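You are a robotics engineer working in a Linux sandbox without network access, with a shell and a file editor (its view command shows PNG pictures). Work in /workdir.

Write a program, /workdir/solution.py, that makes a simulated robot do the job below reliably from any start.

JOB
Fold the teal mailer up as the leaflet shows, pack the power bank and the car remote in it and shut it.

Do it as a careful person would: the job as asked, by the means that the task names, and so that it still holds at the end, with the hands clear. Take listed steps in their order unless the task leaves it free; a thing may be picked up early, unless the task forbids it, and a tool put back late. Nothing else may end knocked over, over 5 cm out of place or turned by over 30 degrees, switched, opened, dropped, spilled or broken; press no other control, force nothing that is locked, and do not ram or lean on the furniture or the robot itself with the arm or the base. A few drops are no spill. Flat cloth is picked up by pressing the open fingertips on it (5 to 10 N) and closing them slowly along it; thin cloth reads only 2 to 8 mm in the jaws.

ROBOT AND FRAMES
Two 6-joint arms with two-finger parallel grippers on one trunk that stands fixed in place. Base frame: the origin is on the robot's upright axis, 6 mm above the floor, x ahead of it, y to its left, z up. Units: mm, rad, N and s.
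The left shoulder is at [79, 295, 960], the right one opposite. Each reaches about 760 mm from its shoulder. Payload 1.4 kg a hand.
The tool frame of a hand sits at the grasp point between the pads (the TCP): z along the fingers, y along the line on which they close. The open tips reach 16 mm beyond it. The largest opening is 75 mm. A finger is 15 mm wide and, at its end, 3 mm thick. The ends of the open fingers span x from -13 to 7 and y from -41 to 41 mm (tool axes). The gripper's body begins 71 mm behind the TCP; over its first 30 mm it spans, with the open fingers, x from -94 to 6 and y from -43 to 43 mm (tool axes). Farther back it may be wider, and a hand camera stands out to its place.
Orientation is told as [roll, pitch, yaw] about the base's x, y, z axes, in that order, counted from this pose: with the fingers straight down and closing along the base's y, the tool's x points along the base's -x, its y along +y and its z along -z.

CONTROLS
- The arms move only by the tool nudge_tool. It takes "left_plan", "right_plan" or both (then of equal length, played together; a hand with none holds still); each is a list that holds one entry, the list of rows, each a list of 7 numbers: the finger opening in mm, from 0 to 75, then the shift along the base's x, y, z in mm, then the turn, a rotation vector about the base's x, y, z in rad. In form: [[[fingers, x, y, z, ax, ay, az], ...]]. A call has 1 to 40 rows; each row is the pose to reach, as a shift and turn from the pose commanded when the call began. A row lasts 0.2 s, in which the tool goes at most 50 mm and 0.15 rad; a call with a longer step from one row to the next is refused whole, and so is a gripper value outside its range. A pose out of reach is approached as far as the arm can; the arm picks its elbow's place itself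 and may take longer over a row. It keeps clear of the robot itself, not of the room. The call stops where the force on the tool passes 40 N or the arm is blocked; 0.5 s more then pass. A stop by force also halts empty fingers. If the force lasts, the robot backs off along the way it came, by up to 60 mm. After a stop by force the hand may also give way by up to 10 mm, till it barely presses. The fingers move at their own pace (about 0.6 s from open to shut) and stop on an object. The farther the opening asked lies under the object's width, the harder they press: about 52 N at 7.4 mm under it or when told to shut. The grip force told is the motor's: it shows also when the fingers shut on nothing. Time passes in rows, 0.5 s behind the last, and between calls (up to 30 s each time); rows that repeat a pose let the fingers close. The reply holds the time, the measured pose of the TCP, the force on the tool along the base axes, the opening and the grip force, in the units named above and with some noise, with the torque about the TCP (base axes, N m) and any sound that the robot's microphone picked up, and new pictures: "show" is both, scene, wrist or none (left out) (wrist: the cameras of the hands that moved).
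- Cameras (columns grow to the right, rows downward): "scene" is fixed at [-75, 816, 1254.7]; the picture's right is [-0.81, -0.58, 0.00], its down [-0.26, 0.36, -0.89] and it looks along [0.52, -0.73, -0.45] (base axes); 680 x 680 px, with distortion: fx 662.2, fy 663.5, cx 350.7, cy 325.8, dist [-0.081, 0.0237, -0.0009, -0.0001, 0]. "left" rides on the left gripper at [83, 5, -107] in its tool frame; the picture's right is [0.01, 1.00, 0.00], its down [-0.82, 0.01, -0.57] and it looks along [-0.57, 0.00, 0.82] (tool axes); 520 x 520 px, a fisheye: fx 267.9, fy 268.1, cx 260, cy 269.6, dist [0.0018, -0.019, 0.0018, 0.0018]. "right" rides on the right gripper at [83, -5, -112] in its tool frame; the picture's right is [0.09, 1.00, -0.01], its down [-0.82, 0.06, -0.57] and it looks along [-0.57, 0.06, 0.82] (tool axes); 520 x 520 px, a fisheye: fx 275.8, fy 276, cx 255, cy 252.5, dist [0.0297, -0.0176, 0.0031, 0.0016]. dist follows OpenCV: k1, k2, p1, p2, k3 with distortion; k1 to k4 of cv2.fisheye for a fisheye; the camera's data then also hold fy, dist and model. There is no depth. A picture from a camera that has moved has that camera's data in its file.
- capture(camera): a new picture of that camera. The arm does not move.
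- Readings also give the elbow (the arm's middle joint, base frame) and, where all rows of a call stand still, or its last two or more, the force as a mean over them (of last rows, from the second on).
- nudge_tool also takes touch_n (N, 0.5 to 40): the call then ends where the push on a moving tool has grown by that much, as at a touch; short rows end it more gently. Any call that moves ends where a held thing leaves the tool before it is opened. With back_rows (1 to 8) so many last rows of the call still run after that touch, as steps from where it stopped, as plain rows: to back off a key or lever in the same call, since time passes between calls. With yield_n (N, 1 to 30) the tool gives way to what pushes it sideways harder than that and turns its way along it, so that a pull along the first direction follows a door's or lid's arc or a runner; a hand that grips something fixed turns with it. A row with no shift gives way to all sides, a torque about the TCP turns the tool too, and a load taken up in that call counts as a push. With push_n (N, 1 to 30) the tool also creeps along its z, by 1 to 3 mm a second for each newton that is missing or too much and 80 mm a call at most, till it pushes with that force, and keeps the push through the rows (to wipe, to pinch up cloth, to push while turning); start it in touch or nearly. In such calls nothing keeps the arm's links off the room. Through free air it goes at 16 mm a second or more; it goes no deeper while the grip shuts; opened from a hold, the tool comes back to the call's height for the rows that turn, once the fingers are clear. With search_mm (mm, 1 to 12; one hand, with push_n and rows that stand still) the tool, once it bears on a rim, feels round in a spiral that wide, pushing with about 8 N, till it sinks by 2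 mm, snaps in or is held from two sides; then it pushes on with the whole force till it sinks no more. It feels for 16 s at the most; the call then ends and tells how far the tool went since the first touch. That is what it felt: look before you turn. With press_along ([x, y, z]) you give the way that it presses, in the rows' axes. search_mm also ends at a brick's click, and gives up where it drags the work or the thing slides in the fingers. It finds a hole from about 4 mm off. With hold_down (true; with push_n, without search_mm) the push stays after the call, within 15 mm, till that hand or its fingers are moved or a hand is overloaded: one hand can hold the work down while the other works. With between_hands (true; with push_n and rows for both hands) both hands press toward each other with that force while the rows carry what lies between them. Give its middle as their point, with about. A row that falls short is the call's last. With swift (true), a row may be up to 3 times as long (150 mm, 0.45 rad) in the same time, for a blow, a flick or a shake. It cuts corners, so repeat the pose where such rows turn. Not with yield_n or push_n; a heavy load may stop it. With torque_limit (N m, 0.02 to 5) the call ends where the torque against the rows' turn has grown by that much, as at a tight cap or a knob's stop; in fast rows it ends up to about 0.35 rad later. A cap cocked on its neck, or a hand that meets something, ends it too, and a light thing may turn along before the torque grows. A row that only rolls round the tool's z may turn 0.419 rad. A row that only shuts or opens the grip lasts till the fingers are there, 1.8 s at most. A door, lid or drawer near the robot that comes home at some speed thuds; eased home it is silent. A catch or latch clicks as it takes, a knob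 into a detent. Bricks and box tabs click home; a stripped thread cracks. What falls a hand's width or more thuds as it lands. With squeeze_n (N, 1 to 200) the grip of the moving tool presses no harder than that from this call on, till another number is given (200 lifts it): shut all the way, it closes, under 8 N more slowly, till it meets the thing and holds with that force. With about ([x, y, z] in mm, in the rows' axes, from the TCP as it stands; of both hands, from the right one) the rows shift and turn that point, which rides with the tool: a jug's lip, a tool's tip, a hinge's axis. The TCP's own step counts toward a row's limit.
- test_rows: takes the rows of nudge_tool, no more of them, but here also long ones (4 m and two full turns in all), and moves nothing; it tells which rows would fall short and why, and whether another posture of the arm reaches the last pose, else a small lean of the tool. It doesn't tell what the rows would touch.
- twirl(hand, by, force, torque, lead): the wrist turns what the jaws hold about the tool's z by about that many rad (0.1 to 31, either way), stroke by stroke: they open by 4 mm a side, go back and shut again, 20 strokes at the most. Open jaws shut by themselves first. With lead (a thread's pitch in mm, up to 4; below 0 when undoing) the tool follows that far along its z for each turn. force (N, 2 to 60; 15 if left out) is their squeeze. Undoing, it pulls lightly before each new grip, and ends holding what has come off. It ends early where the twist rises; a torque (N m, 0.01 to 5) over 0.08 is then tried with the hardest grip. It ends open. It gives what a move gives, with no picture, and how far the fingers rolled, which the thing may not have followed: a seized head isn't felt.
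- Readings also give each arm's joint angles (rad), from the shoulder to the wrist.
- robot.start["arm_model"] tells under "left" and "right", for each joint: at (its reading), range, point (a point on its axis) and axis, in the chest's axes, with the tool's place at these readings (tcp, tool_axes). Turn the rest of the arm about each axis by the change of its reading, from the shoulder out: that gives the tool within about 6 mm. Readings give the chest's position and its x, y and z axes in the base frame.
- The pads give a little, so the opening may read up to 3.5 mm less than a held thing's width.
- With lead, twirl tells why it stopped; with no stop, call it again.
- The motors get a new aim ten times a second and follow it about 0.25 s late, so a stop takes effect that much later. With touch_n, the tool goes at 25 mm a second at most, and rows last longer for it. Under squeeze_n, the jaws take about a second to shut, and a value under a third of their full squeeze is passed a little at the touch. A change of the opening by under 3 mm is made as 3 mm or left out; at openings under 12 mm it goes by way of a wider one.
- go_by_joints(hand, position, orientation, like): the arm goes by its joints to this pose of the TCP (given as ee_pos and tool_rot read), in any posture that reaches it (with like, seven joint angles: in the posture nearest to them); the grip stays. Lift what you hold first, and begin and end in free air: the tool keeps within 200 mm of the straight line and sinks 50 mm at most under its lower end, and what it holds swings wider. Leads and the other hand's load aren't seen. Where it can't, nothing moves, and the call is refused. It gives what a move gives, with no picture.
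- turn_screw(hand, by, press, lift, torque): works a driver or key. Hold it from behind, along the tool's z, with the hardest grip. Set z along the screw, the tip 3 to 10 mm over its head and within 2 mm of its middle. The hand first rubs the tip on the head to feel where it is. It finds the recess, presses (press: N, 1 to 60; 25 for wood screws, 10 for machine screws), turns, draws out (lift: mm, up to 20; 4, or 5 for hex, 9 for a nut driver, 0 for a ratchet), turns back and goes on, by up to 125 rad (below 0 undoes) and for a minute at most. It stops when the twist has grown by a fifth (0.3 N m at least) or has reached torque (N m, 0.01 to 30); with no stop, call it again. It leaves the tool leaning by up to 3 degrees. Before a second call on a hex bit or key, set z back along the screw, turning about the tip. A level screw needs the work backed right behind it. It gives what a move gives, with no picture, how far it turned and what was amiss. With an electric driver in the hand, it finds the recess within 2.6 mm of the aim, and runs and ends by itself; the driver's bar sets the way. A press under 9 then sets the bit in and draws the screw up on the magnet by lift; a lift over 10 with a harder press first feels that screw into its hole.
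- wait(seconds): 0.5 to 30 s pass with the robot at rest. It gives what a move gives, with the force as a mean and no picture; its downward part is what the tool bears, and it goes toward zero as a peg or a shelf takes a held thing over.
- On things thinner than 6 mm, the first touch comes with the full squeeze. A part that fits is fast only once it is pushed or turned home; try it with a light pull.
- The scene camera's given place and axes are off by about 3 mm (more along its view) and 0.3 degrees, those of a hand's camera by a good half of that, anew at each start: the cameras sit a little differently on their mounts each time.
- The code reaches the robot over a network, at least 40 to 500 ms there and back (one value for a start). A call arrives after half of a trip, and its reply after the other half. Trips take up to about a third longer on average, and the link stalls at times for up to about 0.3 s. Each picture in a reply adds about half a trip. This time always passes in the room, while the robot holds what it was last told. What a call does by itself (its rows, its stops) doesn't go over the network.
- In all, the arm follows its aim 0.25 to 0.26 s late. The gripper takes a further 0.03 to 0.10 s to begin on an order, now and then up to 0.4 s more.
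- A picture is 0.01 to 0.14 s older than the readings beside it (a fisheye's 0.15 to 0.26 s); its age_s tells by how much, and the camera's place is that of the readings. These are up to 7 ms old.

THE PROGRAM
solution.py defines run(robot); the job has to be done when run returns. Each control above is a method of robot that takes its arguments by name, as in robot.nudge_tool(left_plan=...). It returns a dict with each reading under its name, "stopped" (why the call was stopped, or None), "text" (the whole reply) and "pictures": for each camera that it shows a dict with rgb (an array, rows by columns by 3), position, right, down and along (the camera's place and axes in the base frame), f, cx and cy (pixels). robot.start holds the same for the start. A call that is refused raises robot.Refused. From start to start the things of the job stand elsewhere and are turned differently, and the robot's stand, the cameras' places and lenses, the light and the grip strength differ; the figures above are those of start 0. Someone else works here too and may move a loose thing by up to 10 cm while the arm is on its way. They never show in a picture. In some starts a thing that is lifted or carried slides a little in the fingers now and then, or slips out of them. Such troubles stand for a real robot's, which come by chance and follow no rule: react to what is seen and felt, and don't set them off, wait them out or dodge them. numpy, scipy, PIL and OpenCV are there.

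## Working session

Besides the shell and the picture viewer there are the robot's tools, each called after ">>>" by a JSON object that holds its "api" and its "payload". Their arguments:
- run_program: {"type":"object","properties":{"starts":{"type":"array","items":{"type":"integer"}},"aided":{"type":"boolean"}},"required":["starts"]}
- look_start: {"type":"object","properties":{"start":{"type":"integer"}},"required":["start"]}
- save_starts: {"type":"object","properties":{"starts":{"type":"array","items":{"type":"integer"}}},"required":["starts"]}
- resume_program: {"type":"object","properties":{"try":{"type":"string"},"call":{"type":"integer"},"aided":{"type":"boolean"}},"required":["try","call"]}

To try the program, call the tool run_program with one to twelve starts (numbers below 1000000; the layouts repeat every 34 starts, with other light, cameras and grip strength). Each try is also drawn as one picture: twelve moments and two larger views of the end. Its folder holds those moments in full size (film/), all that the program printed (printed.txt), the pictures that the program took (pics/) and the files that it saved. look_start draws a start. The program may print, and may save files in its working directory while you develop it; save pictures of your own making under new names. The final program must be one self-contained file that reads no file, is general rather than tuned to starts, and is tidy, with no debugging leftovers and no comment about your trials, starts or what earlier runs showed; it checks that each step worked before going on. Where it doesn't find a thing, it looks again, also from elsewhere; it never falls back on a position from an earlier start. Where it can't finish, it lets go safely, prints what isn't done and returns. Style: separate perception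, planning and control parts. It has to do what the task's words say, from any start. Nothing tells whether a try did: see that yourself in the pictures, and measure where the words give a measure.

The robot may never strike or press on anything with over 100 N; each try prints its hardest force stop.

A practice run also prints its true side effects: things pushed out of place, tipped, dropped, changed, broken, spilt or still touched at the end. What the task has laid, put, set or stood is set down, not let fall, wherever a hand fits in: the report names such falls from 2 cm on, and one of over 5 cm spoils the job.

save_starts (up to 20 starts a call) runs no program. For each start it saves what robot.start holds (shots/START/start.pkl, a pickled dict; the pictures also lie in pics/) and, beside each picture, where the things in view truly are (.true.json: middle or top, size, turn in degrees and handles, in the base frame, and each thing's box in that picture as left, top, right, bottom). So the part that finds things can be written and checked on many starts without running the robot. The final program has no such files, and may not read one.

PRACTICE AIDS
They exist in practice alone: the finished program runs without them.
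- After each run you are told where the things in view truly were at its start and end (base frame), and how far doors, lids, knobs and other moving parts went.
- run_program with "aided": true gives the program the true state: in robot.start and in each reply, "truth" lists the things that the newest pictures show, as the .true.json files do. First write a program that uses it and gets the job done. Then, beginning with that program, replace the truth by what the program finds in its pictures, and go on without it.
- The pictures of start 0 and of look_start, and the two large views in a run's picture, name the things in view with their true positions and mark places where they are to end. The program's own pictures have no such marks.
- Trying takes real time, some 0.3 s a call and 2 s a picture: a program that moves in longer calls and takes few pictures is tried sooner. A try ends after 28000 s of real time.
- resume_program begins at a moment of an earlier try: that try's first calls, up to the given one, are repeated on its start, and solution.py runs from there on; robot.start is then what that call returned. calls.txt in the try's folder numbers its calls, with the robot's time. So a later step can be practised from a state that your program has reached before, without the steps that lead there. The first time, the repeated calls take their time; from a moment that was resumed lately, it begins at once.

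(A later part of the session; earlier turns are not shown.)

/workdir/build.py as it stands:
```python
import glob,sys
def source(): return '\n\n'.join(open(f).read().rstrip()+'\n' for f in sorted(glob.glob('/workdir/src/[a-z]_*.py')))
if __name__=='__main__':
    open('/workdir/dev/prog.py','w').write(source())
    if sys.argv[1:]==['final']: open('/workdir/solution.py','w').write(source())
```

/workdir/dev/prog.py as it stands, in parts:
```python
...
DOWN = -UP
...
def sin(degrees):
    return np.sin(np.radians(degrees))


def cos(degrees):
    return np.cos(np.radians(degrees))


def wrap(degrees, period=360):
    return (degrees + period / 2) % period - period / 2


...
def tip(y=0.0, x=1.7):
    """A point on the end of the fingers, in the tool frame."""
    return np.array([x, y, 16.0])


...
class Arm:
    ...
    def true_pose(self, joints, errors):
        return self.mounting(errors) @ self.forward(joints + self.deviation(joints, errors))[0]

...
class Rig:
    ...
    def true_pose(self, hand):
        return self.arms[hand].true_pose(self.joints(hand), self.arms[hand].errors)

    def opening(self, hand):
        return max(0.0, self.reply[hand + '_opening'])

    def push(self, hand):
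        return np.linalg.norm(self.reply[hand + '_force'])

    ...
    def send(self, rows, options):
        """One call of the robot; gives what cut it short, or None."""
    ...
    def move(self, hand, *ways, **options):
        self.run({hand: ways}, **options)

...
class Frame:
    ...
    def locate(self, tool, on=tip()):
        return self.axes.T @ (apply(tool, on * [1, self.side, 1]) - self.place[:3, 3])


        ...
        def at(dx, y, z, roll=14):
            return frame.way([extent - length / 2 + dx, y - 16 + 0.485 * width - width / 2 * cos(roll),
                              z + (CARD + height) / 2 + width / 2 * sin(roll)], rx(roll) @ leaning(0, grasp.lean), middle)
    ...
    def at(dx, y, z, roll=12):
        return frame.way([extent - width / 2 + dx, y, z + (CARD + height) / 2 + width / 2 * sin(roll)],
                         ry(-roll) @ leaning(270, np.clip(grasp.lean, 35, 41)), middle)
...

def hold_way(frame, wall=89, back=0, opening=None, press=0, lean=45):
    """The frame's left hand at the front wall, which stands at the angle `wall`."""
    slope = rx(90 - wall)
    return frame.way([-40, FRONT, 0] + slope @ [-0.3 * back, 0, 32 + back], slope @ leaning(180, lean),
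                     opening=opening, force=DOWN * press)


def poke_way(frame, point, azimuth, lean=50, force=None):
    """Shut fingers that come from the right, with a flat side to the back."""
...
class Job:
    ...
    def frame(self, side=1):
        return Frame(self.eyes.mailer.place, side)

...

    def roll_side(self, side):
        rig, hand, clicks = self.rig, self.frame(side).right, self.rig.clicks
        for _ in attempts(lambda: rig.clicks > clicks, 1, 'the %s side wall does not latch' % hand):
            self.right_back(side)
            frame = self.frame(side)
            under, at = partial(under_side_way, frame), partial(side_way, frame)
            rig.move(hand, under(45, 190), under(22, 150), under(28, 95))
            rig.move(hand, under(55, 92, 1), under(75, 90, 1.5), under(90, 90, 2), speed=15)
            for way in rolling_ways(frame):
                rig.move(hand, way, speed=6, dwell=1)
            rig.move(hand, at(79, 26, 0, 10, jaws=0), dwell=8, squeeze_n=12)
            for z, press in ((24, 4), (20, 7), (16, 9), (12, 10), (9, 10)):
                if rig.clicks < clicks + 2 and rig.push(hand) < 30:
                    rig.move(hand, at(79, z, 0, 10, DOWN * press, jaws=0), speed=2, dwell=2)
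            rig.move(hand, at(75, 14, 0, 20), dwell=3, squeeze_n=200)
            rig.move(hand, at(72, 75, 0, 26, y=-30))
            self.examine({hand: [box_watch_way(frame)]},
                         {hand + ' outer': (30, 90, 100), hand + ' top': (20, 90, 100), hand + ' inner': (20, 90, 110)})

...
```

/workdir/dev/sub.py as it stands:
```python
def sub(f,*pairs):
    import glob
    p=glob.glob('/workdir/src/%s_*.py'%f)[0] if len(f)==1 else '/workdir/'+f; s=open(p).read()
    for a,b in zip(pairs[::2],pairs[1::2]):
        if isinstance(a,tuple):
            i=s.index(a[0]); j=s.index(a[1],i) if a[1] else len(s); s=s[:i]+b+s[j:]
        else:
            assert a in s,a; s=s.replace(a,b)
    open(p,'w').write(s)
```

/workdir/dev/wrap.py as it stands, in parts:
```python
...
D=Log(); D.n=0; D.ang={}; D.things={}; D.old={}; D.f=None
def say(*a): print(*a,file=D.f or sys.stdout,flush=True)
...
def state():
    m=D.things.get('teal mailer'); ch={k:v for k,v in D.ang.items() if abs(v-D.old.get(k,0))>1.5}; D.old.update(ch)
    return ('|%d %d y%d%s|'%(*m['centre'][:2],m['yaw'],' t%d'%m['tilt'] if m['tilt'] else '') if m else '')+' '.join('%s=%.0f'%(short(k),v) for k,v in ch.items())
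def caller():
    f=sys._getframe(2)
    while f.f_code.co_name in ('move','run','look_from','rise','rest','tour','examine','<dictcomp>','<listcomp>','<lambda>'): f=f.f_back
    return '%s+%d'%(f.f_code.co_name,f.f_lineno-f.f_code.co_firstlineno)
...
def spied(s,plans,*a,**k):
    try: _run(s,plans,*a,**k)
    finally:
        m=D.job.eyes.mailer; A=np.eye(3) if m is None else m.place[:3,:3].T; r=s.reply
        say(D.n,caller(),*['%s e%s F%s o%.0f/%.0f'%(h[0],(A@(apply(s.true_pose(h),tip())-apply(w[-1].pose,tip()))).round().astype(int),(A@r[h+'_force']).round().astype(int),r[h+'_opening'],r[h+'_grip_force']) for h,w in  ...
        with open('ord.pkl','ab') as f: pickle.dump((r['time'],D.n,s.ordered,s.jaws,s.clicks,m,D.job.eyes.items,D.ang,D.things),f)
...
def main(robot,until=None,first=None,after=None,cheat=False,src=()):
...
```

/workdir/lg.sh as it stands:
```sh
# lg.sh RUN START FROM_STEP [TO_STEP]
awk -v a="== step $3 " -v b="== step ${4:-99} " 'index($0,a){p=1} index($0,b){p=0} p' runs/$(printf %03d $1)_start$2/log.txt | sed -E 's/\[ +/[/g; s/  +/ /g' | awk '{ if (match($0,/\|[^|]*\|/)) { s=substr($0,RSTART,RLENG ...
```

```bash
cd /workdir && bash lg.sh 75 7 7 | grep -A80 -m1 roll_side | tail -n +10 | cut -c1-150 | grep -v ^cpu
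```

```text
195 roll_side+9 r e[0 -3 -2] F[1 -3 2] o24/1 |423 10 y-90|ri=57
196 roll_side+9 r e[-5 -2 1] F[3 -3 5] o20/14 |424 11 y-89|ri=66 rt=94 ro=90
 > 197 stopped in row 2 (right hand): the held thing left the tool; the commanded pose is now the measured one
198 roll_side+9 r e[-1 0 1] F[0 -1 2] o14/2 ri=96 rt=75
199 roll_side+10 r e[-1 0 1] F[1 -2 5] o13/8 |425 11 y-89|ri=102 rt=71
200 roll_side+13 r e[0 0 2] F[1 -3 11] o13/8 
201 roll_side+13 r e[0 1 2] F[0 -3 14] o13/9 
202 roll_side+13 r e[0 1 3] F[2 -2 16] o13/10 
203 roll_side+13 r e[0 1 4] F[2 -3 18] o13/11 
204 roll_side+13 r e[1 2 1] F[-1 1 11] o10/8 ri=109 rt=70
205 roll_side+14 r e[-2 2 0] F[0 2 0] o20/0 ri=97 rt=74
206 roll_side+15 r e[1 0 0] F[-3 3 -2] o24/0 |424 9 y-90|back=89 ri=60 rbe=86 rt=56 rfe=88 ro=52
207 roll_side+16 r e[0 -1 0] F[-1 1 0] o24/0 
 SEEN 0s [428.6 -10. ] -90.2 back=94(89) rfe=81(88) ro=66(52) rt=4(56) ri=114(60)
== FAILED Trouble the right side wall does not latch
```

```bash
cd /workdir && cat > solution.py <<'E'
import sys; sys.path.insert(0,'/workdir/dev')
from wrap import *
def after(job):
    g=job.rig; F=job.frame(1); h=F.right; at=partial(side_way,F)
    def go(w,**k):
        g.move(h,w,**k); o,t,i=[D.ang[h+' '+n] for n in ('outer','top','inner')]
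        say('     ',F.locate(g.true_pose(h),tip(g.opening(h)/2+1.5,4)).round(),'o%.1f'%g.opening(h),o,t,i,'tab x%.1f z%.1f'%(88.3+58*cos(o)+6.9*cos(o+t)+59*cos(o+t+i),58*sin(o)+6.9*sin(o+t)+59*sin(o+t+i)))
    go(at(79,30,0,10,jaws=0),dwell=8,squeeze_n=30)
    go(at(79,30,0,10,jaws=0),dwell=8,squeeze_n=15)
    for z,p in ((26,4),(22,7),(18,9)): go(at(79,z,0,10,DOWN*p,jaws=0),speed=2,dwell=2)
    go(at(79,15,0,10,DOWN*9,jaws=0),dwell=5,squeeze_n=8)
    go(at(79,12,0,10,DOWN*5,jaws=0),dwell=5,squeeze_n=4)
    go(at(79,10,0,10,DOWN*3,jaws=0),dwell=5,squeeze_n=2)
    go(at(79,10,0,10,DOWN*3,jaws=0),dwell=5,squeeze_n=40)
    go(at(79,10,0,10,DOWN*3,jaws=0),dwell=5,squeeze_n=4)
def run(robot): main(robot,src=[74,75],after=after)
E
```

```text
(no output)
```

>>> {"api": "resume_program", "payload": {"try": "075_start7", "call": 198, "aided": true}}

```text
start 7: the program ran to its end; ended at 430 s after 10 calls; force stops 0; side effects: post box front is still touched; post box right side is still touched; post box right inner is still touched; picture: runs/076_start7/film.png
truly, at the start (base frame, mm): teal mailer middle [289.0, -32.0, 747.0], turned -98.0 degrees; power bank middle [430.0, 204.0, 754.0], turned 85.0 degrees; teal mailer inside top [293.0, -33.0, 749.0], turned -98.0 degrees; car remote middle [296.0, -424.0, 754.0], turned -146.0 degrees; teal mailer left outer wall middle [307.0, 84.0, 747.0], turned to -0.0 degrees (shut 90.0, open 0.0); teal mailer left front ear middle [226.0, 86.0, 747.0], turned to -0.0 degrees (shut 90.0, open 0.0); teal mailer front wall middle [209.0, -20.0, 747.0], turned to -0.0 degrees (shut 90.0, open 0.0); teal mailer left wall top middle [311.0, 116.0, 747.0], turned to 0.0 degrees (shut 90.0, open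 0.0); teal mailer left back ear middle [384.0, 63.0, 747.0], turned to 0.0 degrees (shut 90.0, open 0.0); teal mailer back wall middle [370.0, -44.0, 747.0], turned to -0.0 degrees (shut 90.0, open 0.0); teal mailer left inner wall middle [316.0, 147.0, 747.0], turned to 0.0 degrees (shut 90.0, open 0.0); teal mailer right inner wall middle [263.0, -212.0, 747.0], turned to 0.0 degrees (shut 90.0, open 0.0); teal mailer right back ear middle [353.0, -151.0, 747.0], turned to 0.0 degrees (shut 90.0, open 0.0); teal mailer right wall top middle [268.0, -180.0, 747.0], turned to 0.0 degrees (shut 90.0, open 0.0); teal mailer right lid wing middle [435.0, -153.0, 747.0], turned to 0.0 degrees (shut 90.0, open 0.0); teal mailer right front ear middle [194.0, -127.0, 747.0], turned to -0.0 degrees (shut 90.0, open 0.0)
truly, at the end (base frame, mm): teal mailer middle [426.0, 11.0, 747.0], turned -89.0 degrees; power bank middle [476.0, 344.0, 754.0], turned 5.0 degrees; teal mailer inside top [430.0, 11.0, 749.0], turned -89.0 degrees; car remote middle [296.0, -424.0, 754.0], turned -146.0 degrees; teal mailer right inner wall middle [428.0, -71.0, 779.0], turned to 107.6 degrees (shut 90.0, open 0.0); teal mailer right outer wall middle [428.0, -77.0, 777.0], turned to 90.4 degrees (shut 90.0, open 0.0); teal mailer right wall top middle [428.0, -74.0, 807.0], turned to 72.6 degrees (shut 90.0, open 0.0); teal mailer right front ear middle [398.0, -75.0, 775.0], turned to 89.9 degrees (shut 90.0, open 0.0); teal mailer right back ear middle [457.0, -73.0, 775.0], turned to 89.9 degrees (shut 90.0, open 0.0); teal mailer left front ear middle [394.0, 96.0, 775.0], turned to 86.8 degrees (shut 90.0, open 0.0); teal mailer front wall middle [373.0, 10.0, 776.0], turned to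 89.0 degrees (shut 90.0, open 0.0); teal mailer left back ear middle [454.0, 97.0, 775.0], turned to 89.4 degrees (shut 90.0, open 0.0); teal mailer right lid wing middle [483.0, -86.0, 857.0], turned to 0.2 degrees (shut 90.0, open 0.0); teal mailer left outer wall middle [424.0, 128.0, 748.0], turned to 0.9 degrees (shut 90.0, open 0.0); teal mailer back wall middle [479.0, 12.0, 777.0], turned to 89.4 degrees (shut 90.0, open 0.0); teal mailer left wall top middle [423.0, 161.0, 748.0], turned to 0.6 degrees (shut 90.0, open 0.0)
truly, parts that move: teal mailer left outer wall turns from 90 (shut) to 0 (open) degrees: -0 at the start, -0 to 4.5 on the way, 0.9 at the end; teal mailer left front ear turns from 90 (shut) to 0 (open) degrees: -0 at the start, -0 to 86.9 on the way, 86.8 at the end; teal mailer front wall turns from 90 (shut) to 0 (open) degrees: -0 at the start, -0 to 90.1 on the way, 89 at the end; teal mailer left wall top turns from 90 (shut) to 0 (open) degrees: 0 at the start, 0 to 0.6 on the way, 0.6 at the end; teal mailer left back ear turns from 90 (shut) to 0 (open) degrees: 0 at the start, 0 to 89.5 on the way, 89.4 at the end; teal mailer back wall turns from 90 (shut) to 0 (open) degrees: -0 at the start, -0 to 92.6 on the way, 89.4 at the end; teal mailer left inner wall turns from 90 (shut) to 0 (open) degrees: 0 at the start, 0 to 0.2 on the way, 0.2 at the end; teal mailer right inner wall turns from 90 (shut) to 0 (open) degrees: 0 at the start, 0 to 111.2 on the way, 107.6 at the end
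```

```bash
cd /workdir && cut -c1-150 runs/076_start7/log.txt
```

```text
199 go+1 r e[ 1  0 -1] F[ 1 -1 -3] o9/34 |424 10 y-90|lfe=87 front=89 lbe=89 back=89 ri=111 rbe=90 rt=69 rfe=90 ro=90 tuck=13 lw=-2
      [81. -5. 29.] o8.6 90.1 69.0 111.1 tab x82.0 z1.5
200 go+1 r e[ 1  0 -1] F[ 1  0 -1] o9/34 |424 10 y-90|
      [81. -5. 29.] o8.6 90.1 69.0 111.1 tab x82.0 z1.5
201 go+1 r e[ 2 -1  1] F[ 0 -1 10] o9/34 |424 10 y-90|
      [81. -6. 27.] o8.6 90.1 68.9 111.2 tab x82.0 z1.5
202 go+1 r e[ 3 -1  3] F[ 0 -5 19] o9/34 |424 10 y-90|
      [82. -6. 25.] o8.6 90.3 69.1 110.9 tab x81.8 z1.4
203 go+1 r e[ 3 -1  6] F[ 2 -8 27] o9/34 |424 10 y-89|
      [83. -6. 24.] o8.7 90.4 69.8 110.2 tab x81.8 z1.3
204 go+1 r e[ 4 -2  5] F[ 3 -8 28] o9/35 |424 10 y-89|
      [84. -7. 20.] o8.7 90.4 69.9 110.1 tab x81.8 z1.3
205 go+1 r e[ 4 -1  8] F[  4 -12  29] o9/34 |425 11 y-89|ri=109 rt=72
      [83. -6. 20.] o8.8 90.4 71.5 108.6 tab x81.9 z1.1
206 go+1 r e[ 4  1 10] F[  3 -12  31] o9/35 |426 11 y-89|
      [83. -4. 20.] o8.8 90.4 72.5 107.6 tab x81.8 z1.0
207 go+1 r e[ 4  1 10] F[  3 -12  29] o9/39 |426 11 y-89|
      [83. -4. 19.] o8.8 90.4 72.6 107.6 tab x81.9 z1.0
208 go+1 r e[ 4  1 10] F[  3 -12  30] o9/37 |426 11 y-89|
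      [83. -4. 19.] o8.8 90.4 72.6 107.6 tab x81.9 z1.0
== DONE
cpu 1 {'lo': 1, 'lfe': 87, 'front': 89, 'lt': 1, 'lbe': 89, 'back': 89, 'li': 0, 'ri': 108, 'rbe': 90, 'rt': 73, 'rw': 0, 'rfe': 90, 'ro': 90, 'lid': 
```

```bash
cd /workdir && python3 - <<'E'
import sys; sys.path.insert(0,'dev')
from sub import sub
sub('solution.py',("    go(at(79,30,0,10,jaws=0),dwell=8,squeeze_n=30)","def run"),'''    def jaws(o,n=4):
        g.jaws[h]=o; g.send({h:[(g.ordered[h],o)]*n},{}); say('jaws',o,g.opening(h),g.reply[h+'_grip_force'])
    go(at(79,34,0,14),dwell=1); jaws(3.5); jaws(7)
    for z,p in ((30,4),(26,6),(22,8),(18,8)): go(at(79,z,0,10,DOWN*p,jaws=7),speed=2,dwell=2)
    jaws(3.5); jaws(8.2)
    for z,p in ((14,6),(10,6)): go(at(79,z,0,10,DOWN*p,jaws=8.2),speed=2,dwell=2)
    jaws(12.5)
    go(at(78,12,0,12.5),dwell=1)
''')
E
```

```text
(no output)
```

>>> {"api": "resume_program", "payload": {"try": "075_start7", "call": 198, "aided": true}}

```text
start 7: the program ran to its end; ended at 427 s after 11 calls; force stops 1, the hardest at 40 N; side effects: post box front is still touched; post box right side is still touched; post box right inner is still touched; picture: runs/077_start7/film.png
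truly, at the start (base frame, mm): teal mailer middle [289.0, -32.0, 747.0], turned -98.0 degrees; power bank middle [430.0, 204.0, 754.0], turned 85.0 degrees; teal mailer inside top [293.0, -33.0, 749.0], turned -98.0 degrees; car remote middle [296.0, -424.0, 754.0], turned -146.0 degrees; teal mailer left outer wall middle [307.0, 84.0, 747.0], turned to -0.0 degrees (shut 90.0, open 0.0); teal mailer left front ear middle [226.0, 86.0, 747.0], turned to -0.0 degrees (shut 90.0, open 0.0); teal mailer front wall middle [209.0, -20.0, 747.0], turned to -0.0 degrees (shut 90.0, open 0.0); teal mailer left wall top middle [311.0, 116.0, 747.0], turned to 0.0 degrees (shut 90.0, open 0.0); teal mailer left back ear middle [384.0, 63.0, 747.0], turned to 0.0 degrees (shut 90.0, open 0.0); teal mailer back wall middle [370.0, -44.0, 747.0], turned to -0.0 degrees (shut 90.0, open 0.0); teal mailer left inner wall middle [316.0, 147.0, 747.0], turned to 0.0 degrees (shut 90.0, open 0.0); teal mailer right inner wall middle [263.0, -212.0, 747.0], turned to 0.0 degrees (shut 90.0, open 0.0); teal mailer right back ear middle [353.0, -151.0, 747.0], turned to 0.0 degrees (shut 90.0, open 0.0); teal mailer right wall top middle [268.0, -180.0, 747.0], turned to 0.0 degrees (shut 90.0, open 0.0); teal mailer right lid wing middle [435.0, -153.0, 747.0], turned to 0.0 degrees (shut 90.0, open 0.0); teal mailer right front ear middle [194.0, -127.0, 747.0], turned to -0.0 degrees (shut 90.0, open 0.0)
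truly, at the end (base frame, mm): teal mailer middle [427.0, 10.0, 748.0], turned -89.0 degrees; power bank middle [476.0, 344.0, 754.0], turned 5.0 degrees; teal mailer inside top [431.0, 10.0, 749.0], turned -89.0 degrees; car remote middle [296.0, -424.0, 754.0], turned -146.0 degrees; teal mailer right inner wall middle [429.0, -71.0, 778.0], turned to 102.9 degrees (shut 90.0, open 0.0); teal mailer right wall top middle [429.0, -74.0, 806.0], turned to 77.4 degrees (shut 90.0, open 0.0); teal mailer right outer wall middle [429.0, -78.0, 777.0], turned to 90.4 degrees (shut 90.0, open 0.0); teal mailer right front ear middle [399.0, -75.0, 776.0], turned to 90.0 degrees (shut 90.0, open 0.0); teal mailer left front ear middle [395.0, 96.0, 776.0], turned to 86.8 degrees (shut 90.0, open 0.0); teal mailer front wall middle [374.0, 9.0, 776.0], turned to 89.0 degrees (shut 90.0, open 0.0); teal mailer left back ear middle [455.0, 96.0, 775.0], turned to 89.4 degrees (shut 90.0, open 0.0); teal mailer right lid wing middle [484.0, -87.0, 857.0], turned to 0.2 degrees (shut 90.0, open 0.0); teal mailer left outer wall middle [425.0, 128.0, 748.0], turned to 0.8 degrees (shut 90.0, open 0.0); teal mailer back wall middle [480.0, 11.0, 777.0], turned to 89.3 degrees (shut 90.0, open 0.0); teal mailer left wall top middle [424.0, 160.0, 749.0], turned to 0.6 degrees (shut 90.0, open 0.0); teal mailer lid middle [482.0, 11.0, 856.0], turned to -1.2 degrees (shut 90.0, open 0.0)
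truly, parts that move: teal mailer left outer wall turns from 90 (shut) to 0 (open) degrees: -0 at the start, -0 to 1.2 on the way, 0.8 at the end; teal mailer left front ear turns from 90 (shut) to 0 (open) degrees: -0 at the start, -0 to 86.8 on the way, 86.8 at the end; teal mailer front wall turns from 90 (shut) to 0 (open) degrees: -0 at the start, -0 to 90.5 on the way, 89 at the end; teal mailer left wall top turns from 90 (shut) to 0 (open) degrees: 0 at the start, 0 to 0.6 on the way, 0.6 at the end; teal mailer left back ear turns from 90 (shut) to 0 (open) degrees: 0 at the start, 0 to 89.4 on the way, 89.4 at the end; teal mailer back wall turns from 90 (shut) to 0 (open) degrees: -0 at the start, -0 to 89.4 on the way, 89.3 at the end; teal mailer left inner wall turns from 90 (shut) to 0 (open) degrees: 0 at the start, 0 to 0 on the way, 0 at the end; teal mailer right inner wall turns from 90 (shut) to 0 (open) degrees: 0 at the start, 0 to 111.6 on the way, 102.9 at the end
```

```bash
cd /workdir && cut -c1-150 runs/077_start7/log.txt | grep -v ^cpu
```

```text
199 go+1 r e[-1 -1 -3] F[-1  0 -2] o14/1 |424 10 y-90 t1|lfe=87 front=90 lbe=89 back=89 ri=96 rbe=89 rt=75 rfe=89 ro=89 tuck=13 lw=-2
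      [77. -6. 31.] o14.4 89.2 74.9 96.3 tab x72.6 z1.7
jaws 3.5 8.6 34.0
jaws 7 8.6 34.7
202 go+1 r e[ 3 -2 -1] F[ 1 -2  6] o9/34 |424 9 y-90|ri=112 rt=68
      [83. -7. 29.] o8.6 90.3 68.4 111.6 tab x81.9 z1.5
203 go+1 r e[ 3 -3  2] F[ 2 -3 15] o9/34 |424 9 y-90|
      [82. -8. 28.] o8.6 90.4 68.5 111.5 tab x81.9 z1.5
204 go+1 r e[ 4 -2  5] F[ 2 -7 26] o9/35 |424 9 y-90|
      [84. -7. 27.] o8.7 90.4 69.4 110.6 tab x81.8 z1.4
205 go+1 r e[ 5 -3  4] F[  3 -10  29] o9/34 |424 9 y-90|
      [85. -8. 22.] o8.7 90.4 69.8 110.2 tab x81.8 z1.3
jaws 3.5 8.7 34.8
jaws 8.2 8.7 34.7
208 go+1 r e[ 5 -2  8] F[  4 -13  32] o9/35 |425 10 y-89|ri=109 rt=71
      [84. -7. 21.] o8.8 90.4 71.2 108.9 tab x81.9 z1.2
   > 209 stops so far: 1, the hardest at 40 N
   > 209 stopped in row 3 (right hand): the force on the tool passed its limit at 40 N (the readings are from after the stop); the commanded pose is n
209 go+1 r e[ 3  4 17] F[ 4 -6 14] o9/35 |427 10 y-89|ri=103 rt=77
== FAILED Halted stopped in row 3 (right hand): the force on the tool passed its limit at 40 N (the readings are from after the stop); the commanded p
```

```bash
cd /workdir
python3 - <<'E'
import sys; sys.path.insert(0,'dev')
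from sub import sub
sub('solution.py',("    def jaws(o","def run"),'''    go(at(79,32,0,14),dwell=1)
    go(at(79,32,0,10,jaws=0),dwell=8,squeeze_n=19)
    for z,p in ((28,4),(24,6),(20,8),(16,8),(12,8)): go(at(79,z,0,10,DOWN*p,jaws=0),speed=2,dwell=2)
    go(at(75,14,0,20),dwell=3)
''')
E
cat solution.py | tail -8
```

```text
    def go(w,**k):
        g.move(h,w,**k); o,t,i=[D.ang[h+' '+n] for n in ('outer','top','inner')]
        say('     ',F.locate(g.true_pose(h),tip(g.opening(h)/2+1.5,4)).round(),'o%.1f'%g.opening(h),o,t,i,'tab x%.1f z%.1f'%(88.3+58*cos(o)+6.9*cos(o+t)+59*cos(o+t+i),58*sin(o)+6.9*sin(o+t)+59*sin(o+t+i)))
    go(at(79,32,0,14),dwell=1)
    go(at(79,32,0,10,jaws=0),dwell=8,squeeze_n=19)
    for z,p in ((28,4),(24,6),(20,8),(16,8),(12,8)): go(at(79,z,0,10,DOWN*p,jaws=0),speed=2,dwell=2)
    go(at(75,14,0,20),dwell=3)
def run(robot): main(robot,src=[74,75],after=after)
```

>>> {"api": "resume_program", "payload": {"try": "075_start7", "call": 198, "aided": true}}

```text
start 7: the program ran to its end; ended at 422 s after 7 calls; force stops 1, the hardest at 42 N; side effects: post box front is still touched; post box right side is still touched; post box right inner is still touched; picture: runs/078_start7/film.png
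truly, at the start (base frame, mm): teal mailer middle [289.0, -32.0, 747.0], turned -98.0 degrees; power bank middle [430.0, 204.0, 754.0], turned 85.0 degrees; teal mailer inside top [293.0, -33.0, 749.0], turned -98.0 degrees; car remote middle [296.0, -424.0, 754.0], turned -146.0 degrees; teal mailer left outer wall middle [307.0, 84.0, 747.0], turned to -0.0 degrees (shut 90.0, open 0.0); teal mailer left front ear middle [226.0, 86.0, 747.0], turned to -0.0 degrees (shut 90.0, open 0.0); teal mailer front wall middle [209.0, -20.0, 747.0], turned to -0.0 degrees (shut 90.0, open 0.0); teal mailer left wall top middle [311.0, 116.0, 747.0], turned to 0.0 degrees (shut 90.0, open 0.0); teal mailer left back ear middle [384.0, 63.0, 747.0], turned to 0.0 degrees (shut 90.0, open 0.0); teal mailer back wall middle [370.0, -44.0, 747.0], turned to -0.0 degrees (shut 90.0, open 0.0); teal mailer left inner wall middle [316.0, 147.0, 747.0], turned to 0.0 degrees (shut 90.0, open 0.0); teal mailer right inner wall middle [263.0, -212.0, 747.0], turned to 0.0 degrees (shut 90.0, open 0.0); teal mailer right back ear middle [353.0, -151.0, 747.0], turned to 0.0 degrees (shut 90.0, open 0.0); teal mailer right wall top middle [268.0, -180.0, 747.0], turned to 0.0 degrees (shut 90.0, open 0.0); teal mailer right lid wing middle [435.0, -153.0, 747.0], turned to 0.0 degrees (shut 90.0, open 0.0); teal mailer right front ear middle [194.0, -127.0, 747.0], turned to -0.0 degrees (shut 90.0, open 0.0)
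truly, at the end (base frame, mm): teal mailer middle [426.0, 10.0, 748.0], turned -89.0 degrees; power bank middle [476.0, 344.0, 754.0], turned 5.0 degrees; teal mailer inside top [430.0, 10.0, 749.0], turned -89.0 degrees; car remote middle [296.0, -424.0, 754.0], turned -146.0 degrees; teal mailer right wall top middle [426.0, -75.0, 806.0], turned to 80.0 degrees (shut 90.0, open 0.0); teal mailer right inner wall middle [426.0, -72.0, 778.0], turned to 100.4 degrees (shut 90.0, open 0.0); teal mailer right outer wall middle [426.0, -79.0, 777.0], turned to 90.4 degrees (shut 90.0, open 0.0); teal mailer right front ear middle [396.0, -76.0, 775.0], turned to 90.0 degrees (shut 90.0, open 0.0); teal mailer left front ear middle [395.0, 95.0, 776.0], turned to 86.8 degrees (shut 90.0, open 0.0); teal mailer front wall middle [373.0, 9.0, 776.0], turned to 89.1 degrees (shut 90.0, open 0.0); teal mailer left back ear middle [455.0, 95.0, 776.0], turned to 89.4 degrees (shut 90.0, open 0.0); teal mailer right lid wing middle [484.0, -88.0, 857.0], turned to 0.2 degrees (shut 90.0, open 0.0); teal mailer left outer wall middle [425.0, 127.0, 748.0], turned to 0.9 degrees (shut 90.0, open 0.0); teal mailer back wall middle [479.0, 10.0, 777.0], turned to 88.0 degrees (shut 90.0, open 0.0); teal mailer left wall top middle [424.0, 159.0, 749.0], turned to 0.6 degrees (shut 90.0, open 0.0); teal mailer lid middle [483.0, 10.0, 856.0], turned to -1.3 degrees (shut 90.0, open 0.0)
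truly, parts that move: teal mailer left outer wall turns from 90 (shut) to 0 (open) degrees: -0 at the start, -0 to 0.9 on the way, 0.9 at the end; teal mailer left front ear turns from 90 (shut) to 0 (open) degrees: -0 at the start, -0 to 86.8 on the way, 86.8 at the end; teal mailer front wall turns from 90 (shut) to 0 (open) degrees: -0 at the start, -0 to 89.3 on the way, 89.1 at the end; teal mailer left wall top turns from 90 (shut) to 0 (open) degrees: 0 at the start, 0 to 0.6 on the way, 0.6 at the end; teal mailer left back ear turns from 90 (shut) to 0 (open) degrees: 0 at the start, 0 to 89.4 on the way, 89.4 at the end; teal mailer back wall turns from 90 (shut) to 0 (open) degrees: -0 at the start, -0 to 89.4 on the way, 88 at the end; teal mailer left inner wall turns from 90 (shut) to 0 (open) degrees: 0 at the start, 0 to 0 on the way, 0 at the end; teal mailer right inner wall turns from 90 (shut) to 0 (open) degrees: 0 at the start, 0 to 101 on the way, 100.4 at the end
```

```bash
cd /workdir && cut -c1-150 $(ls -d runs/* | tail -1)/log.txt | grep -v ^cpu; ls -d runs/* | tail -1
```

```text
199 go+1 r e[ 0 -1 -2] F[-1  1  0] o14/0 |424 10 y-90|lfe=87 front=89 lbe=89 back=88 ri=100 rbe=89 rt=79 rfe=90 ro=90 tuck=13 lw=-2
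      [79. -6. 30.] o14.2 89.6 78.7 100.5 tab x80.7 z0.4
200 go+1 r e[ 1 -1 -1] F[ 1 -1  1] o9/33 |424 9 y-90|
      [81. -6. 31.] o8.9 90.0 79.4 101.0 tab x81.9 z0.3
201 go+1 r e[ 3 -1  1] F[ 0 -3 10] o9/33 |424 9 y-90|
      [83. -6. 29.] o8.9 90.3 79.4 101.0 tab x81.9 z0.2
   > 202 heard: click, click
202 go+1 r e[ 3 -1  4] F[ 2 -8 22] o9/33 |424 9 y-90|
      [83. -6. 28.] o8.9 90.4 79.6 100.8 tab x81.9 z0.2
203 go+1 r e[ 4 -2  6] F[  4 -10  27] o9/34 |424 9 y-90|
      [84. -7. 25.] o8.9 90.4 79.8 100.5 tab x81.8 z0.2
204 go+1 r e[ 5 -3  6] F[  2 -10  31] o9/34 |424 9 y-90|
      [84. -8. 22.] o8.9 90.4 79.9 100.5 tab x81.9 z0.2
   > 205 stops so far: 1, the hardest at 42 N
   > 205 stopped in row 3 (right hand): the force on the tool passed its limit at 42 N (the readings are from after the stop); the commanded pose is n
205 go+1 r e[ 3  2 17] F[ 4 -5 13] o9/34 |426 10 y-89|
== FAILED Halted stopped in row 3 (right hand): the force on the tool passed its limit at 42 N (the readings are from after the stop); the commanded p
runs/078_start7
```

```bash
cd /workdir
python3 - <<'E'
import sys; sys.path.insert(0,'dev')
from sub import sub
sub('g',('            rig.move(hand, at(79, 26, 0, 10, jaws=0)','            rig.move(hand, at(72, 75'),'''            self.latch(frame, clicks + 2)
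            rig.move(hand, at(75, 20, 0, 20), dwell=3)
''',
'    def roll_side(','''    def latch(self, frame, clicks):
        """Pinch the inner wall home, let its tabs sink in while one finger holds it there, and press until they click."""
        rig, hand, at = self.rig, frame.right, partial(side_way, frame)
        for outward in (6, 8, 10, 12):
            rig.move(hand, at(79, 28, 0, 10, jaws=0), dwell=4)
            rig.run({hand: [at(80, 26, -3, 10, [outward, 0, -4], jaws=0)],
                     frame.left: [hold_way(frame, press=6, pull=outward)]}, dwell=2)
            rig.move(hand, at(81, 26, -3, 13, [outward, 0, -4]), dwell=3)
            rig.move(hand, at(81, 16, -3, 13, [outward, 0, -6]), speed=2, dwell=2)
            rig.move(hand, at(80, 18, -2, 10, [outward, 0, -4], jaws=0), dwell=3)
            for z, press in ((16, 4), (13, 6), (10, 8), (8, 10), (6, 12)):
                if rig.clicks < clicks and rig.push(hand) < 28:
                    rig.run({hand: [at(79, z, 0, 10, DOWN * press, jaws=0)], frame.left: [hold_way(frame, press=6)]},
                            speed=3, dwell=2)
            if rig.clicks >= clicks:
                return
            rig.move(hand, at(80, 20, -2, 13, [outward / 2, 0, 0]), dwell=2)
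            rig.move(hand, at(79, 28, 0, 13), speed=4)

    def roll_side(''')
sub('f','def hold_way(frame, wall=89, back=0, opening=None, press=0, lean=45):','def hold_way(frame, wall=89, back=0, opening=None, press=0, pull=0, lean=45):',
'''                     opening=opening, force=DOWN * press)


def poke_way''','''                     opening=opening, force=[-pull, 0, -press])


def poke_way''')
sub('dev/wrap.py',"for h,w in plans.items()],state())","""for h,w in plans.items()],state(),*['tab %.1f %.1f'%(88.3+58*cos(o)+6.9*cos(o+t)+59*cos(o+t+i),58*sin(o)+6.9*sin(o+t)+59*sin(o+t+i)) for o,t,i in [[D.ang.get(h+' '+n,0) for n in ('outer','top','inner')] for h in list(plans)[:1]] if caller().startswith('latch')])""")
E
cat > solution.py <<'E'
import sys; sys.path.insert(0,'/workdir/dev')
from wrap import main
def run(robot): main(robot,until=11,src=[74])
E
python3 build.py; NF=1 python3 dev/mock.py 28 405 1 2 8
```

```text
calls 152 time 361 lay_crosswise+8 leant 10; lay_crosswise+9 leant 10; fold_front+12 hands near -25; fold_back+9 hands near -26; fold_back+12 hands near -29
```

>>> {"api": "resume_program", "payload": {"try": "074_start7", "call": 158, "aided": true}}

```text
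start 7: the program ran to its end; ended at 666 s after 167 calls; force stops 0; side effects: none; picture: runs/079_start7/film.png
truly, at the start (base frame, mm): teal mailer middle [289.0, -32.0, 747.0], turned -98.0 degrees; power bank middle [430.0, 204.0, 754.0], turned 85.0 degrees; teal mailer inside top [293.0, -33.0, 749.0], turned -98.0 degrees; car remote middle [296.0, -424.0, 754.0], turned -146.0 degrees; teal mailer left outer wall middle [307.0, 84.0, 747.0], turned to -0.0 degrees (shut 90.0, open 0.0); teal mailer left front ear middle [226.0, 86.0, 747.0], turned to -0.0 degrees (shut 90.0, open 0.0); teal mailer front wall middle [209.0, -20.0, 747.0], turned to -0.0 degrees (shut 90.0, open 0.0); teal mailer left wall top middle [311.0, 116.0, 747.0], turned to 0.0 degrees (shut 90.0, open 0.0); teal mailer left back ear middle [384.0, 63.0, 747.0], turned to 0.0 degrees (shut 90.0, open 0.0); teal mailer back wall middle [370.0, -44.0, 747.0], turned to -0.0 degrees (shut 90.0, open 0.0); teal mailer left inner wall middle [316.0, 147.0, 747.0], turned to 0.0 degrees (shut 90.0, open 0.0); teal mailer right inner wall middle [263.0, -212.0, 747.0], turned to 0.0 degrees (shut 90.0, open 0.0); teal mailer right back ear middle [353.0, -151.0, 747.0], turned to 0.0 degrees (shut 90.0, open 0.0); teal mailer right wall top middle [268.0, -180.0, 747.0], turned to 0.0 degrees (shut 90.0, open 0.0); teal mailer right lid wing middle [435.0, -153.0, 747.0], turned to 0.0 degrees (shut 90.0, open 0.0); teal mailer right front ear middle [194.0, -127.0, 747.0], turned to -0.0 degrees (shut 90.0, open 0.0)
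truly, at the end (base frame, mm): teal mailer left wall top middle [412.0, 98.0, 806.0], turned to 80.7 degrees (shut 90.0, open 0.0); teal mailer right wall top middle [408.0, -72.0, 806.0], turned to 80.2 degrees (shut 90.0, open 0.0); teal mailer left lid wing middle [413.0, 89.0, 782.0], turned to 91.7 degrees (shut 90.0, open 0.0); teal mailer right lid wing middle [409.0, -63.0, 782.0], turned to 92.2 degrees (shut 90.0, open 0.0); teal mailer left inner wall middle [412.0, 94.0, 778.0], turned to 98.5 degrees (shut 90.0, open 0.0); teal mailer right inner wall middle [408.0, -69.0, 778.0], turned to 99.0 degrees (shut 90.0, open 0.0); teal mailer left outer wall middle [412.0, 101.0, 777.0], turned to 89.6 degrees (shut 90.0, open 0.0); teal mailer right outer wall middle [408.0, -76.0, 777.0], turned to 89.6 degrees (shut 90.0, open 0.0); teal mailer lid middle [410.0, 13.0, 803.0], turned to 91.3 degrees (shut 90.0, open 0.0); teal mailer front wall middle [357.0, 14.0, 776.0], turned to 89.1 degrees (shut 90.0, open 0.0); leaflet middle [776.0, -39.0, 879.0], turned -92.0 degrees
truly, parts that move: teal mailer left outer wall turns from 90 (shut) to 0 (open) degrees: -0 at the start, -0 to 90.5 on the way, 89.6 at the end; teal mailer left front ear turns from 90 (shut) to 0 (open) degrees: -0 at the start, -0 to 92.6 on the way, 89.5 at the end; teal mailer front wall turns from 90 (shut) to 0 (open) degrees: -0 at the start, -0 to 89.8 on the way, 89.1 at the end; teal mailer left wall top turns from 90 (shut) to 0 (open) degrees: 0 at the start, 0 to 99 on the way, 80.7 at the end; teal mailer left back ear turns from 90 (shut) to 0 (open) degrees: 0 at the start, 0 to 92.7 on the way, 89.5 at the end; teal mailer back wall turns from 90 (shut) to 0 (open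) degrees: -0 at the start, -0 to 92.6 on the way, 91.3 at the end; teal mailer left inner wall turns from 90 (shut) to 0 (open) degrees: 0 at the start, 0 to 111.4 on the way, 98.5 at the end; teal mailer right inner wall turns from 90 (shut) to 0 (open) degrees: 0 at the start, 0 to 110.8 on the way, 99 at the end
```

```bash
cd /workdir && bash lg.sh 79 7 7 | grep -A200 -m1 roll_side | tail -n +10 | cut -c1-170 | grep -v ^cpu
```

```text
195 roll_side+9 r e[0 -3 -2] F[3 -2 3] o24/2 |423 10 y-90|ri=57
196 roll_side+9 r e[-4 -2 1] F[2 -3 6] o20/14 |424 10 y-90|ri=66 rt=94 ro=90
 > 197 stopped in row 2 (right hand): the held thing left the tool; the commanded pose is now the measured one
198 roll_side+9 r e[-1 -1 1] F[1 -4 5] o15/4 ri=94 rt=76
199 latch+4 r e[1 -1 0] F[-1 0 2] o8/53 |425 10 y-90|ri=111 rt=69 tab 81.8 1.4
200 latch+5 r e[3 -1 0] F[1 -2 7] o9/53 l e[-2 -1 -1] F[5 2 9] o3/53 ri=108 rt=72 tab 81.8 1.1
 > 201 heard: click, click
201 latch+7 r e[5 -4 -3] F[-5 1 3] o13/2 |424 9 y-90|ri=100 rt=80 tab 81.9 0.2
202 latch+8 r e[5 -4 -2] F[-3 1 3] o13/2  tab 81.9 0.2
203 latch+9 r e[5 -4 -3] F[-4 1 1] o9/53 |424 9 y-91| tab 81.9 0.2
204 roll_side+11 r e[1 -1 -1] F[0 1 -1] o20/0 
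205 roll_side+12 r e[1 0 -1] F[-1 2 0] o26/0 
206 roll_side+13 r e[1 1 0] F[-1 1 0] o26/0 |424 10 y-91|
 SEEN 0s [428.3 5.9] -90.9 rfe=80(90) rbe=83(90) ro=90(90) rt=95(80) ri=93(99)
208 let_go+1 l e[0 -1 0] F[0 1 1] o30/0 
209 let_go+2 l e[1 0 -3] F[0 0 -1] o30/0 
210 examine_box+1 r e[2 0 -1] F[-1 2 0] o26/0 l e[-2 0 -1] F[-2 0 -1] o30/0 
 SEEN 0s [425.8 4.9] -90.9 rfe=79(90) rbe=83(90) rt=92(80)
== step 8 side2
213 holding+3 l e[-2 1 -1] F[0 -1 1] o30/0 
214 hold_front+3 r e[0 0 0] F[1 1 0] o40/0 
215 hold_front+4 r e[1 -2 0] F[0 -1 1] o40/0 
216 hold_front+5 r e[1 -2 0] F[1 -1 1] o3/53 |422 9 y-91 t1|
217 holding+5 r e[3 0 -1] F[0 -2 6] o3/53 |422 10 y-91|
218 raise_side+5 r e[3 -2 -3] F[-1 1 -1] o3/53 l e[-1 -3 -1] F[1 -3 1] o0/41 |420 8 y-91 t6|
219 raise_side+6 l e[0 -2 0] F[0 2 -2] o0/41 
220 raise_side+7 r e[5 -2 -1] F[6 1 9] o3/53 l e[-2 0 -2] F[-2 0 -1] o0/41 |422 5 y-92|lo=11 lt=7 li=6
221 raise_side+8 l e[1 2 2] F[-4 0 3] o0/41 lo=90 lfe=90 lt=10
222 raise_side+9 l e[0 -1 1] F[-1 2 -1] o0/41 |422 6 y-92|lfe=87 lt=1 li=1
223 raise_side+10 l e[-1 -1 -1] F[-1 -1 0] o0/41 
 SEEN 0s [425.6 0.9] -91.8 back=90(90) lo=42(90) rfe=79(90) rbe=83(90) rt=91(80)
225 roll_side+6 l e[0 -1 -3] F[-1 3 -2] o0/41 |422 7 y-92|lo=43
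226 roll_side+7 l e[3 -1 1] F[-1 -1 -1] o0/40 lo=90 lfe=90 lt=3
227 roll_side+9 l e[7 0 6] F[-3 -1 4] o10/0 lt=18 li=11
228 roll_side+9 l e[7 0 6] F[-1 1 4] o20/1 lt=38
229 roll_side+9 l e[7 1 9] F[-9 -7 22] o28/0 |423 6 y-92|lfe=93 lt=47 lbe=93
230 roll_side+9 l e[-2 -4 -5] F[0 1 6] o29/2 |423 5 y-92|lo=88 lfe=89 lt=98 lbe=90
231 roll_side+9 l e[-4 -5 -6] F[2 1 8] o30/3 |423 6 y-92|li=24
232 roll_side+9 l e[-4 -4 -5] F[1 2 3] o33/2 li=36
233 roll_side+9 l e[-1 -3 -2] F[0 -1 3] o30/1 li=44
234 roll_side+9 l e[1 -3 -2] F[-1 -3 2] o25/1 li=57
235 roll_side+9 l e[3 -2 0] F[-3 -3 6] o20/7 |424 6 y-92|lo=90 lt=89 li=72
 > 236 stopped in row 2 (left hand): the held thing left the tool; the commanded pose is now the measured one
237 roll_side+9 l e[0 0 0] F[-2 -3 3] o14/2 |424 7 y-92|lt=75 li=97
238 latch+4 l e[-1 0 -1] F[-1 -3 -2] o8/53 lt=69 li=111 tab 82.0 1.5
239 latch+5 l e[-3 -2 -1] F[-1 -2 9] o9/53 r e[4 2 -3] F[-5 2 8] o3/53 lt=71 li=109 tab 81.9 1.2
240 latch+7 l e[-4 -4 -3] F[5 -1 1] o13/2 |423 7 y-92|lt=80 li=100 tab 81.8 0.2
 > 241 heard: click, click
241 latch+8 l e[-5 -5 -3] F[4 0 4] o13/2  tab 81.9 0.2
242 latch+9 l e[-5 -4 -5] F[2 0 2] o9/53 |423 8 y-91| tab 81.9 0.2
243 roll_side+11 l e[0 -1 -1] F[1 1 0] o20/0 li=98
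244 roll_side+12 l e[0 0 -1] F[0 2 -1] o24/0 
245 roll_side+13 l e[0 0 0] F[1 2 1] o24/0 |423 7 y-91|
 SEEN 0s [427.1 3.1] -91.5 lfe=80(90) lo=90(90) lt=95(81) li=93(98) rfe=79(90) rbe=83(90) rt=88(80)
247 let_go+1 r e[1 0 0] F[0 1 0] o30/0 
248 let_go+2 r e[0 0 -1] F[0 0 -3] o30/0 
249 examine_box+1 r e[1 0 -1] F[1 0 -1] o30/0 l e[-1 -1 -1] F[0 0 -1] o24/0 
 SEEN 0s [425.8 4.3] -91.5 lfe=80(90) lt=92(81) rfe=80(90) rbe=83(90) rt=87(80)
== step 9 pack
252 examine_box+1 r e[0 -1 -2] F[0 1 0] o30/0 l e[0 0 0] F[0 1 0] o24/0 
 SEEN 0s [425.8 4.3] -91.6 lfe=80(90) lt=89(81) rfe=80(90) rbe=82(90) ri=107(99)
255 pack+3 l e[-1 0 0] F[1 -1 -1] o24/0 r e[0 -2 -1] F[-1 -1 -1] o30/0 
256 reach_for+15 r e[1 -2 0] F[0 0 1] o59/0 
 ITEM car remote [298.5 -426.4] -147 [67.9 34. ] ([296.0, -424.0, 754.0], -146.0, [68.0, 34.0, 17.0], 0)
258 reach_for+15 r e[1 -1 0] F[-1 0 1] o59/0 
 ITEM car remote [298. -425.3] -147 [67. 33.5] ([296.0, -424.0, 754.0], -146.0, [68.0, 34.0, 17.0], 0)
260 pick_up+1 r e[1 -1 -2] F[1 1 0] o59/0 
261 pick_up+2 r e[1 -1 -2] F[-1 0 1] o33/53 
262 pick_up+4 r e[0 -2 -2] F[-1 0 -2] o33/53 
263 put_in+4 r e[0 -2 -2] F[4 -2 0] o33/53 
264 put_in+5 r e[0 -1 0] F[0 0 1] o33/53 
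265 put_in+7 r e[1 -1 -1] F[1 0 1] o39/0 
266 put_in+8 r e[0 -1 -1] F[-1 2 -1] o39/0 
267 handle+14 r e[0 -1 -1] F[-1 -1 0] o39/0 
268 examine_box+1 r e[0 -2 -1] F[0 -1 -1] o39/0 l e[-1 0 0] F[-1 0 0] o24/0 
 SEEN 0s [425.3 2.7] -91.8 lfe=80(90) li=104(98) rfe=80(90) rbe=84(90) ri=113(99)
271 pack+3 l e[-1 -1 -2] F[0 -2 0] o24/0 r e[0 -2 -1] F[-1 -3 -1] o39/0 
272 reach_for+15 l e[-1 -1 -2] F[-1 -2 -1] o74/0 
 ITEM power bank [479.9 339.2] -175 [84.6 49.7] ([476.0, 344.0, 754.0], 5.0, [85.0, 50.0, 16.0], 0)
274 reach_for+15 l e[0 0 -2] F[-1 0 0] o74/0 
 ITEM power bank [479.1 339. ] -175 [83.5 49. ] ([476.0, 344.0, 754.0], 5.0, [85.0, 50.0, 16.0], 0)
276 pick_up+1 l e[0 0 1] F[0 -1 1] o74/0 
277 pick_up+2 l e[0 0 -1] F[0 0 -1] o49/53 
278 pick_up+4 l e[0 -1 -3] F[0 0 -2] o49/53 
279 put_in+4 l e[-2 0 -2] F[-2 -3 -2] o49/53 
280 put_in+5 l e[-2 0 1] F[-1 0 1] o49/53 |417 9 y-89|
281 put_in+7 l e[0 1 1] F[0 1 1] o55/0 |415 9 y-89|
282 put_in+8 l e[0 0 -1] F[2 3 -1] o55/0 
283 handle+14 l e[1 1 -1] F[1 -1 0] o55/0 
== step 10 flaps
284 examine_box+1 r e[0 -2 -1] F[-1 -1 0] o39/0 l e[-2 1 -1] F[0 0 1] o55/0 
 SEEN 0s [417.5 5.1] -89.0 lfe=80(90) li=108(98) rfe=80(90) rbe=83(90) rt=68(80) ri=122(99)
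287 fold_flaps+4 l e[-1 -1 -2] F[-1 2 -1] o49/0 
288 fold_flaps+5 l e[0 -1 0] F[0 3 -1] o49/0 
289 fold_flaps+6 l e[0 -1 -3] F[-1 1 0] o2/52 lid=0
290 fold_flaps+7 r e[2 0 -1] F[1 -5 -2] o45/0 |415 9 y-88|
291 fold_flaps+8 r e[-2 7 6] F[1 -1 6] o45/0 |413 9 y-90|tuck=133 lw=0
292 fold_flaps+9 r e[2 1 0] F[-1 -3 -1] o45/0 |413 9 y-89|tuck=68
293 fold_wing+3 r e[1 -2 0] F[1 2 0] o0/41 
294 fold_wing+4 r e[2 1 0] F[2 -2 -2] o0/41 |416 10 y-88|rw=146
295 fold_wing+5 r e[0 -2 -4] F[-1 0 -2] o0/41 rw=76
296 fold_flaps+12 r e[1 0 -2] F[1 1 -1] o36/0 
297 fold_flaps+13 r e[2 -1 -1] F[1 -1 0] o20/0 |415 10 y-89|rw=152
298 fold_flaps+14 r e[2 -2 -2] F[1 -4 0] o6/53 |414 11 y-89|rw=172
299 fold_flaps+15 l e[-1 0 0] F[0 -2 0] o30/0 |414 11 y-90|
300 fold_flaps+16 l e[0 -1 1] F[1 -2 0] o30/0 
301 fold_wing+3 l e[-1 -1 -2] F[-1 2 -1] o0/39 |414 12 y-91|
303 fold_wing+4 l e[-3 1 2] F[-2 -2 0] o0/40 |419 12 y-92|lw=156
304 fold_wing+5 l e[1 -1 -1] F[1 0 0] o0/39 |419 13 y-92|lw=92
305 fold_flaps+18 r e[2 0 -2] F[1 1 -1] o35/0 |419 14 y-92|rw=133
306 fold_flaps+19 r e[2 -1 -1] F[-2 -3 0] o35/0 |419 13 y-92|rw=104
307 examine_box+1 r e[1 -1 -1] F[1 0 1] o35/0 l e[1 1 -1] F[0 0 -2] o0/40 lid=-2
 SEEN 0s [422. 9.1] -92.4 tuck=68(68) lfe=81(90) lt=75(81) li=114(98) lw=92(92) rfe=82(90) rbe=84(90) rt=62(80) ri=127(99) rw=104(104)
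310 fold_flaps+24 r e[2 0 0] F[1 -1 1] o0/38 
311 fold_flaps+25 r e[0 -1 -2] F[-2 1 -1] o0/37 rw=92
312 fold_flaps+26 r e[-1 -1 -2] F[-2 0 1] o0/38 
313 examine_box+1 r e[0 0 -1] F[0 -1 0] o0/37 l e[0 0 1] F[-1 -2 0] o0/40 
 SEEN 0s [423.1 9.1] -92.4 lfe=80(90) lt=67(81) li=123(98) rfe=80(90) rbe=83(90) rt=62(80) ri=128(99)
== step 11 shut
316 shut+3 r e[1 -1 -3] F[-1 -1 -1] o0/38 
317 shut+4 l e[-2 -1 0] F[1 3 0] o50/0 
318 shut+5 l e[-5 -2 -7] F[0 2 3] o32/1 lid=5 tuck=131
319 shut+6 l e[-4 -3 -6] F[0 1 4] o32/3 |416 13 y-92|lid=68 tuck=129
320 shut+7 l e[-1 2 0] F[-1 -1 2] o70/1 |412 12 y-91|tuck=104
321 shut+8 l e[-4 -4 -6] F[-1 0 15] o70/0 |410 13 y-91|lid=91 tuck=88
322 shut+9 l e[-1 0 -1] F[-1 -2 -1] o70/0 
323 examine_box+1 r e[0 0 -2] F[0 0 0] o0/38 l e[0 1 -1] F[1 0 0] o70/0 
 SEEN 0s [413.2 9.4] -91.4 lid=82(91) tuck=89(88) lfe=81(90) lt=63(81) li=128(98) rfe=81(90) rt=62(80) ri=129(99)
== DONE
```

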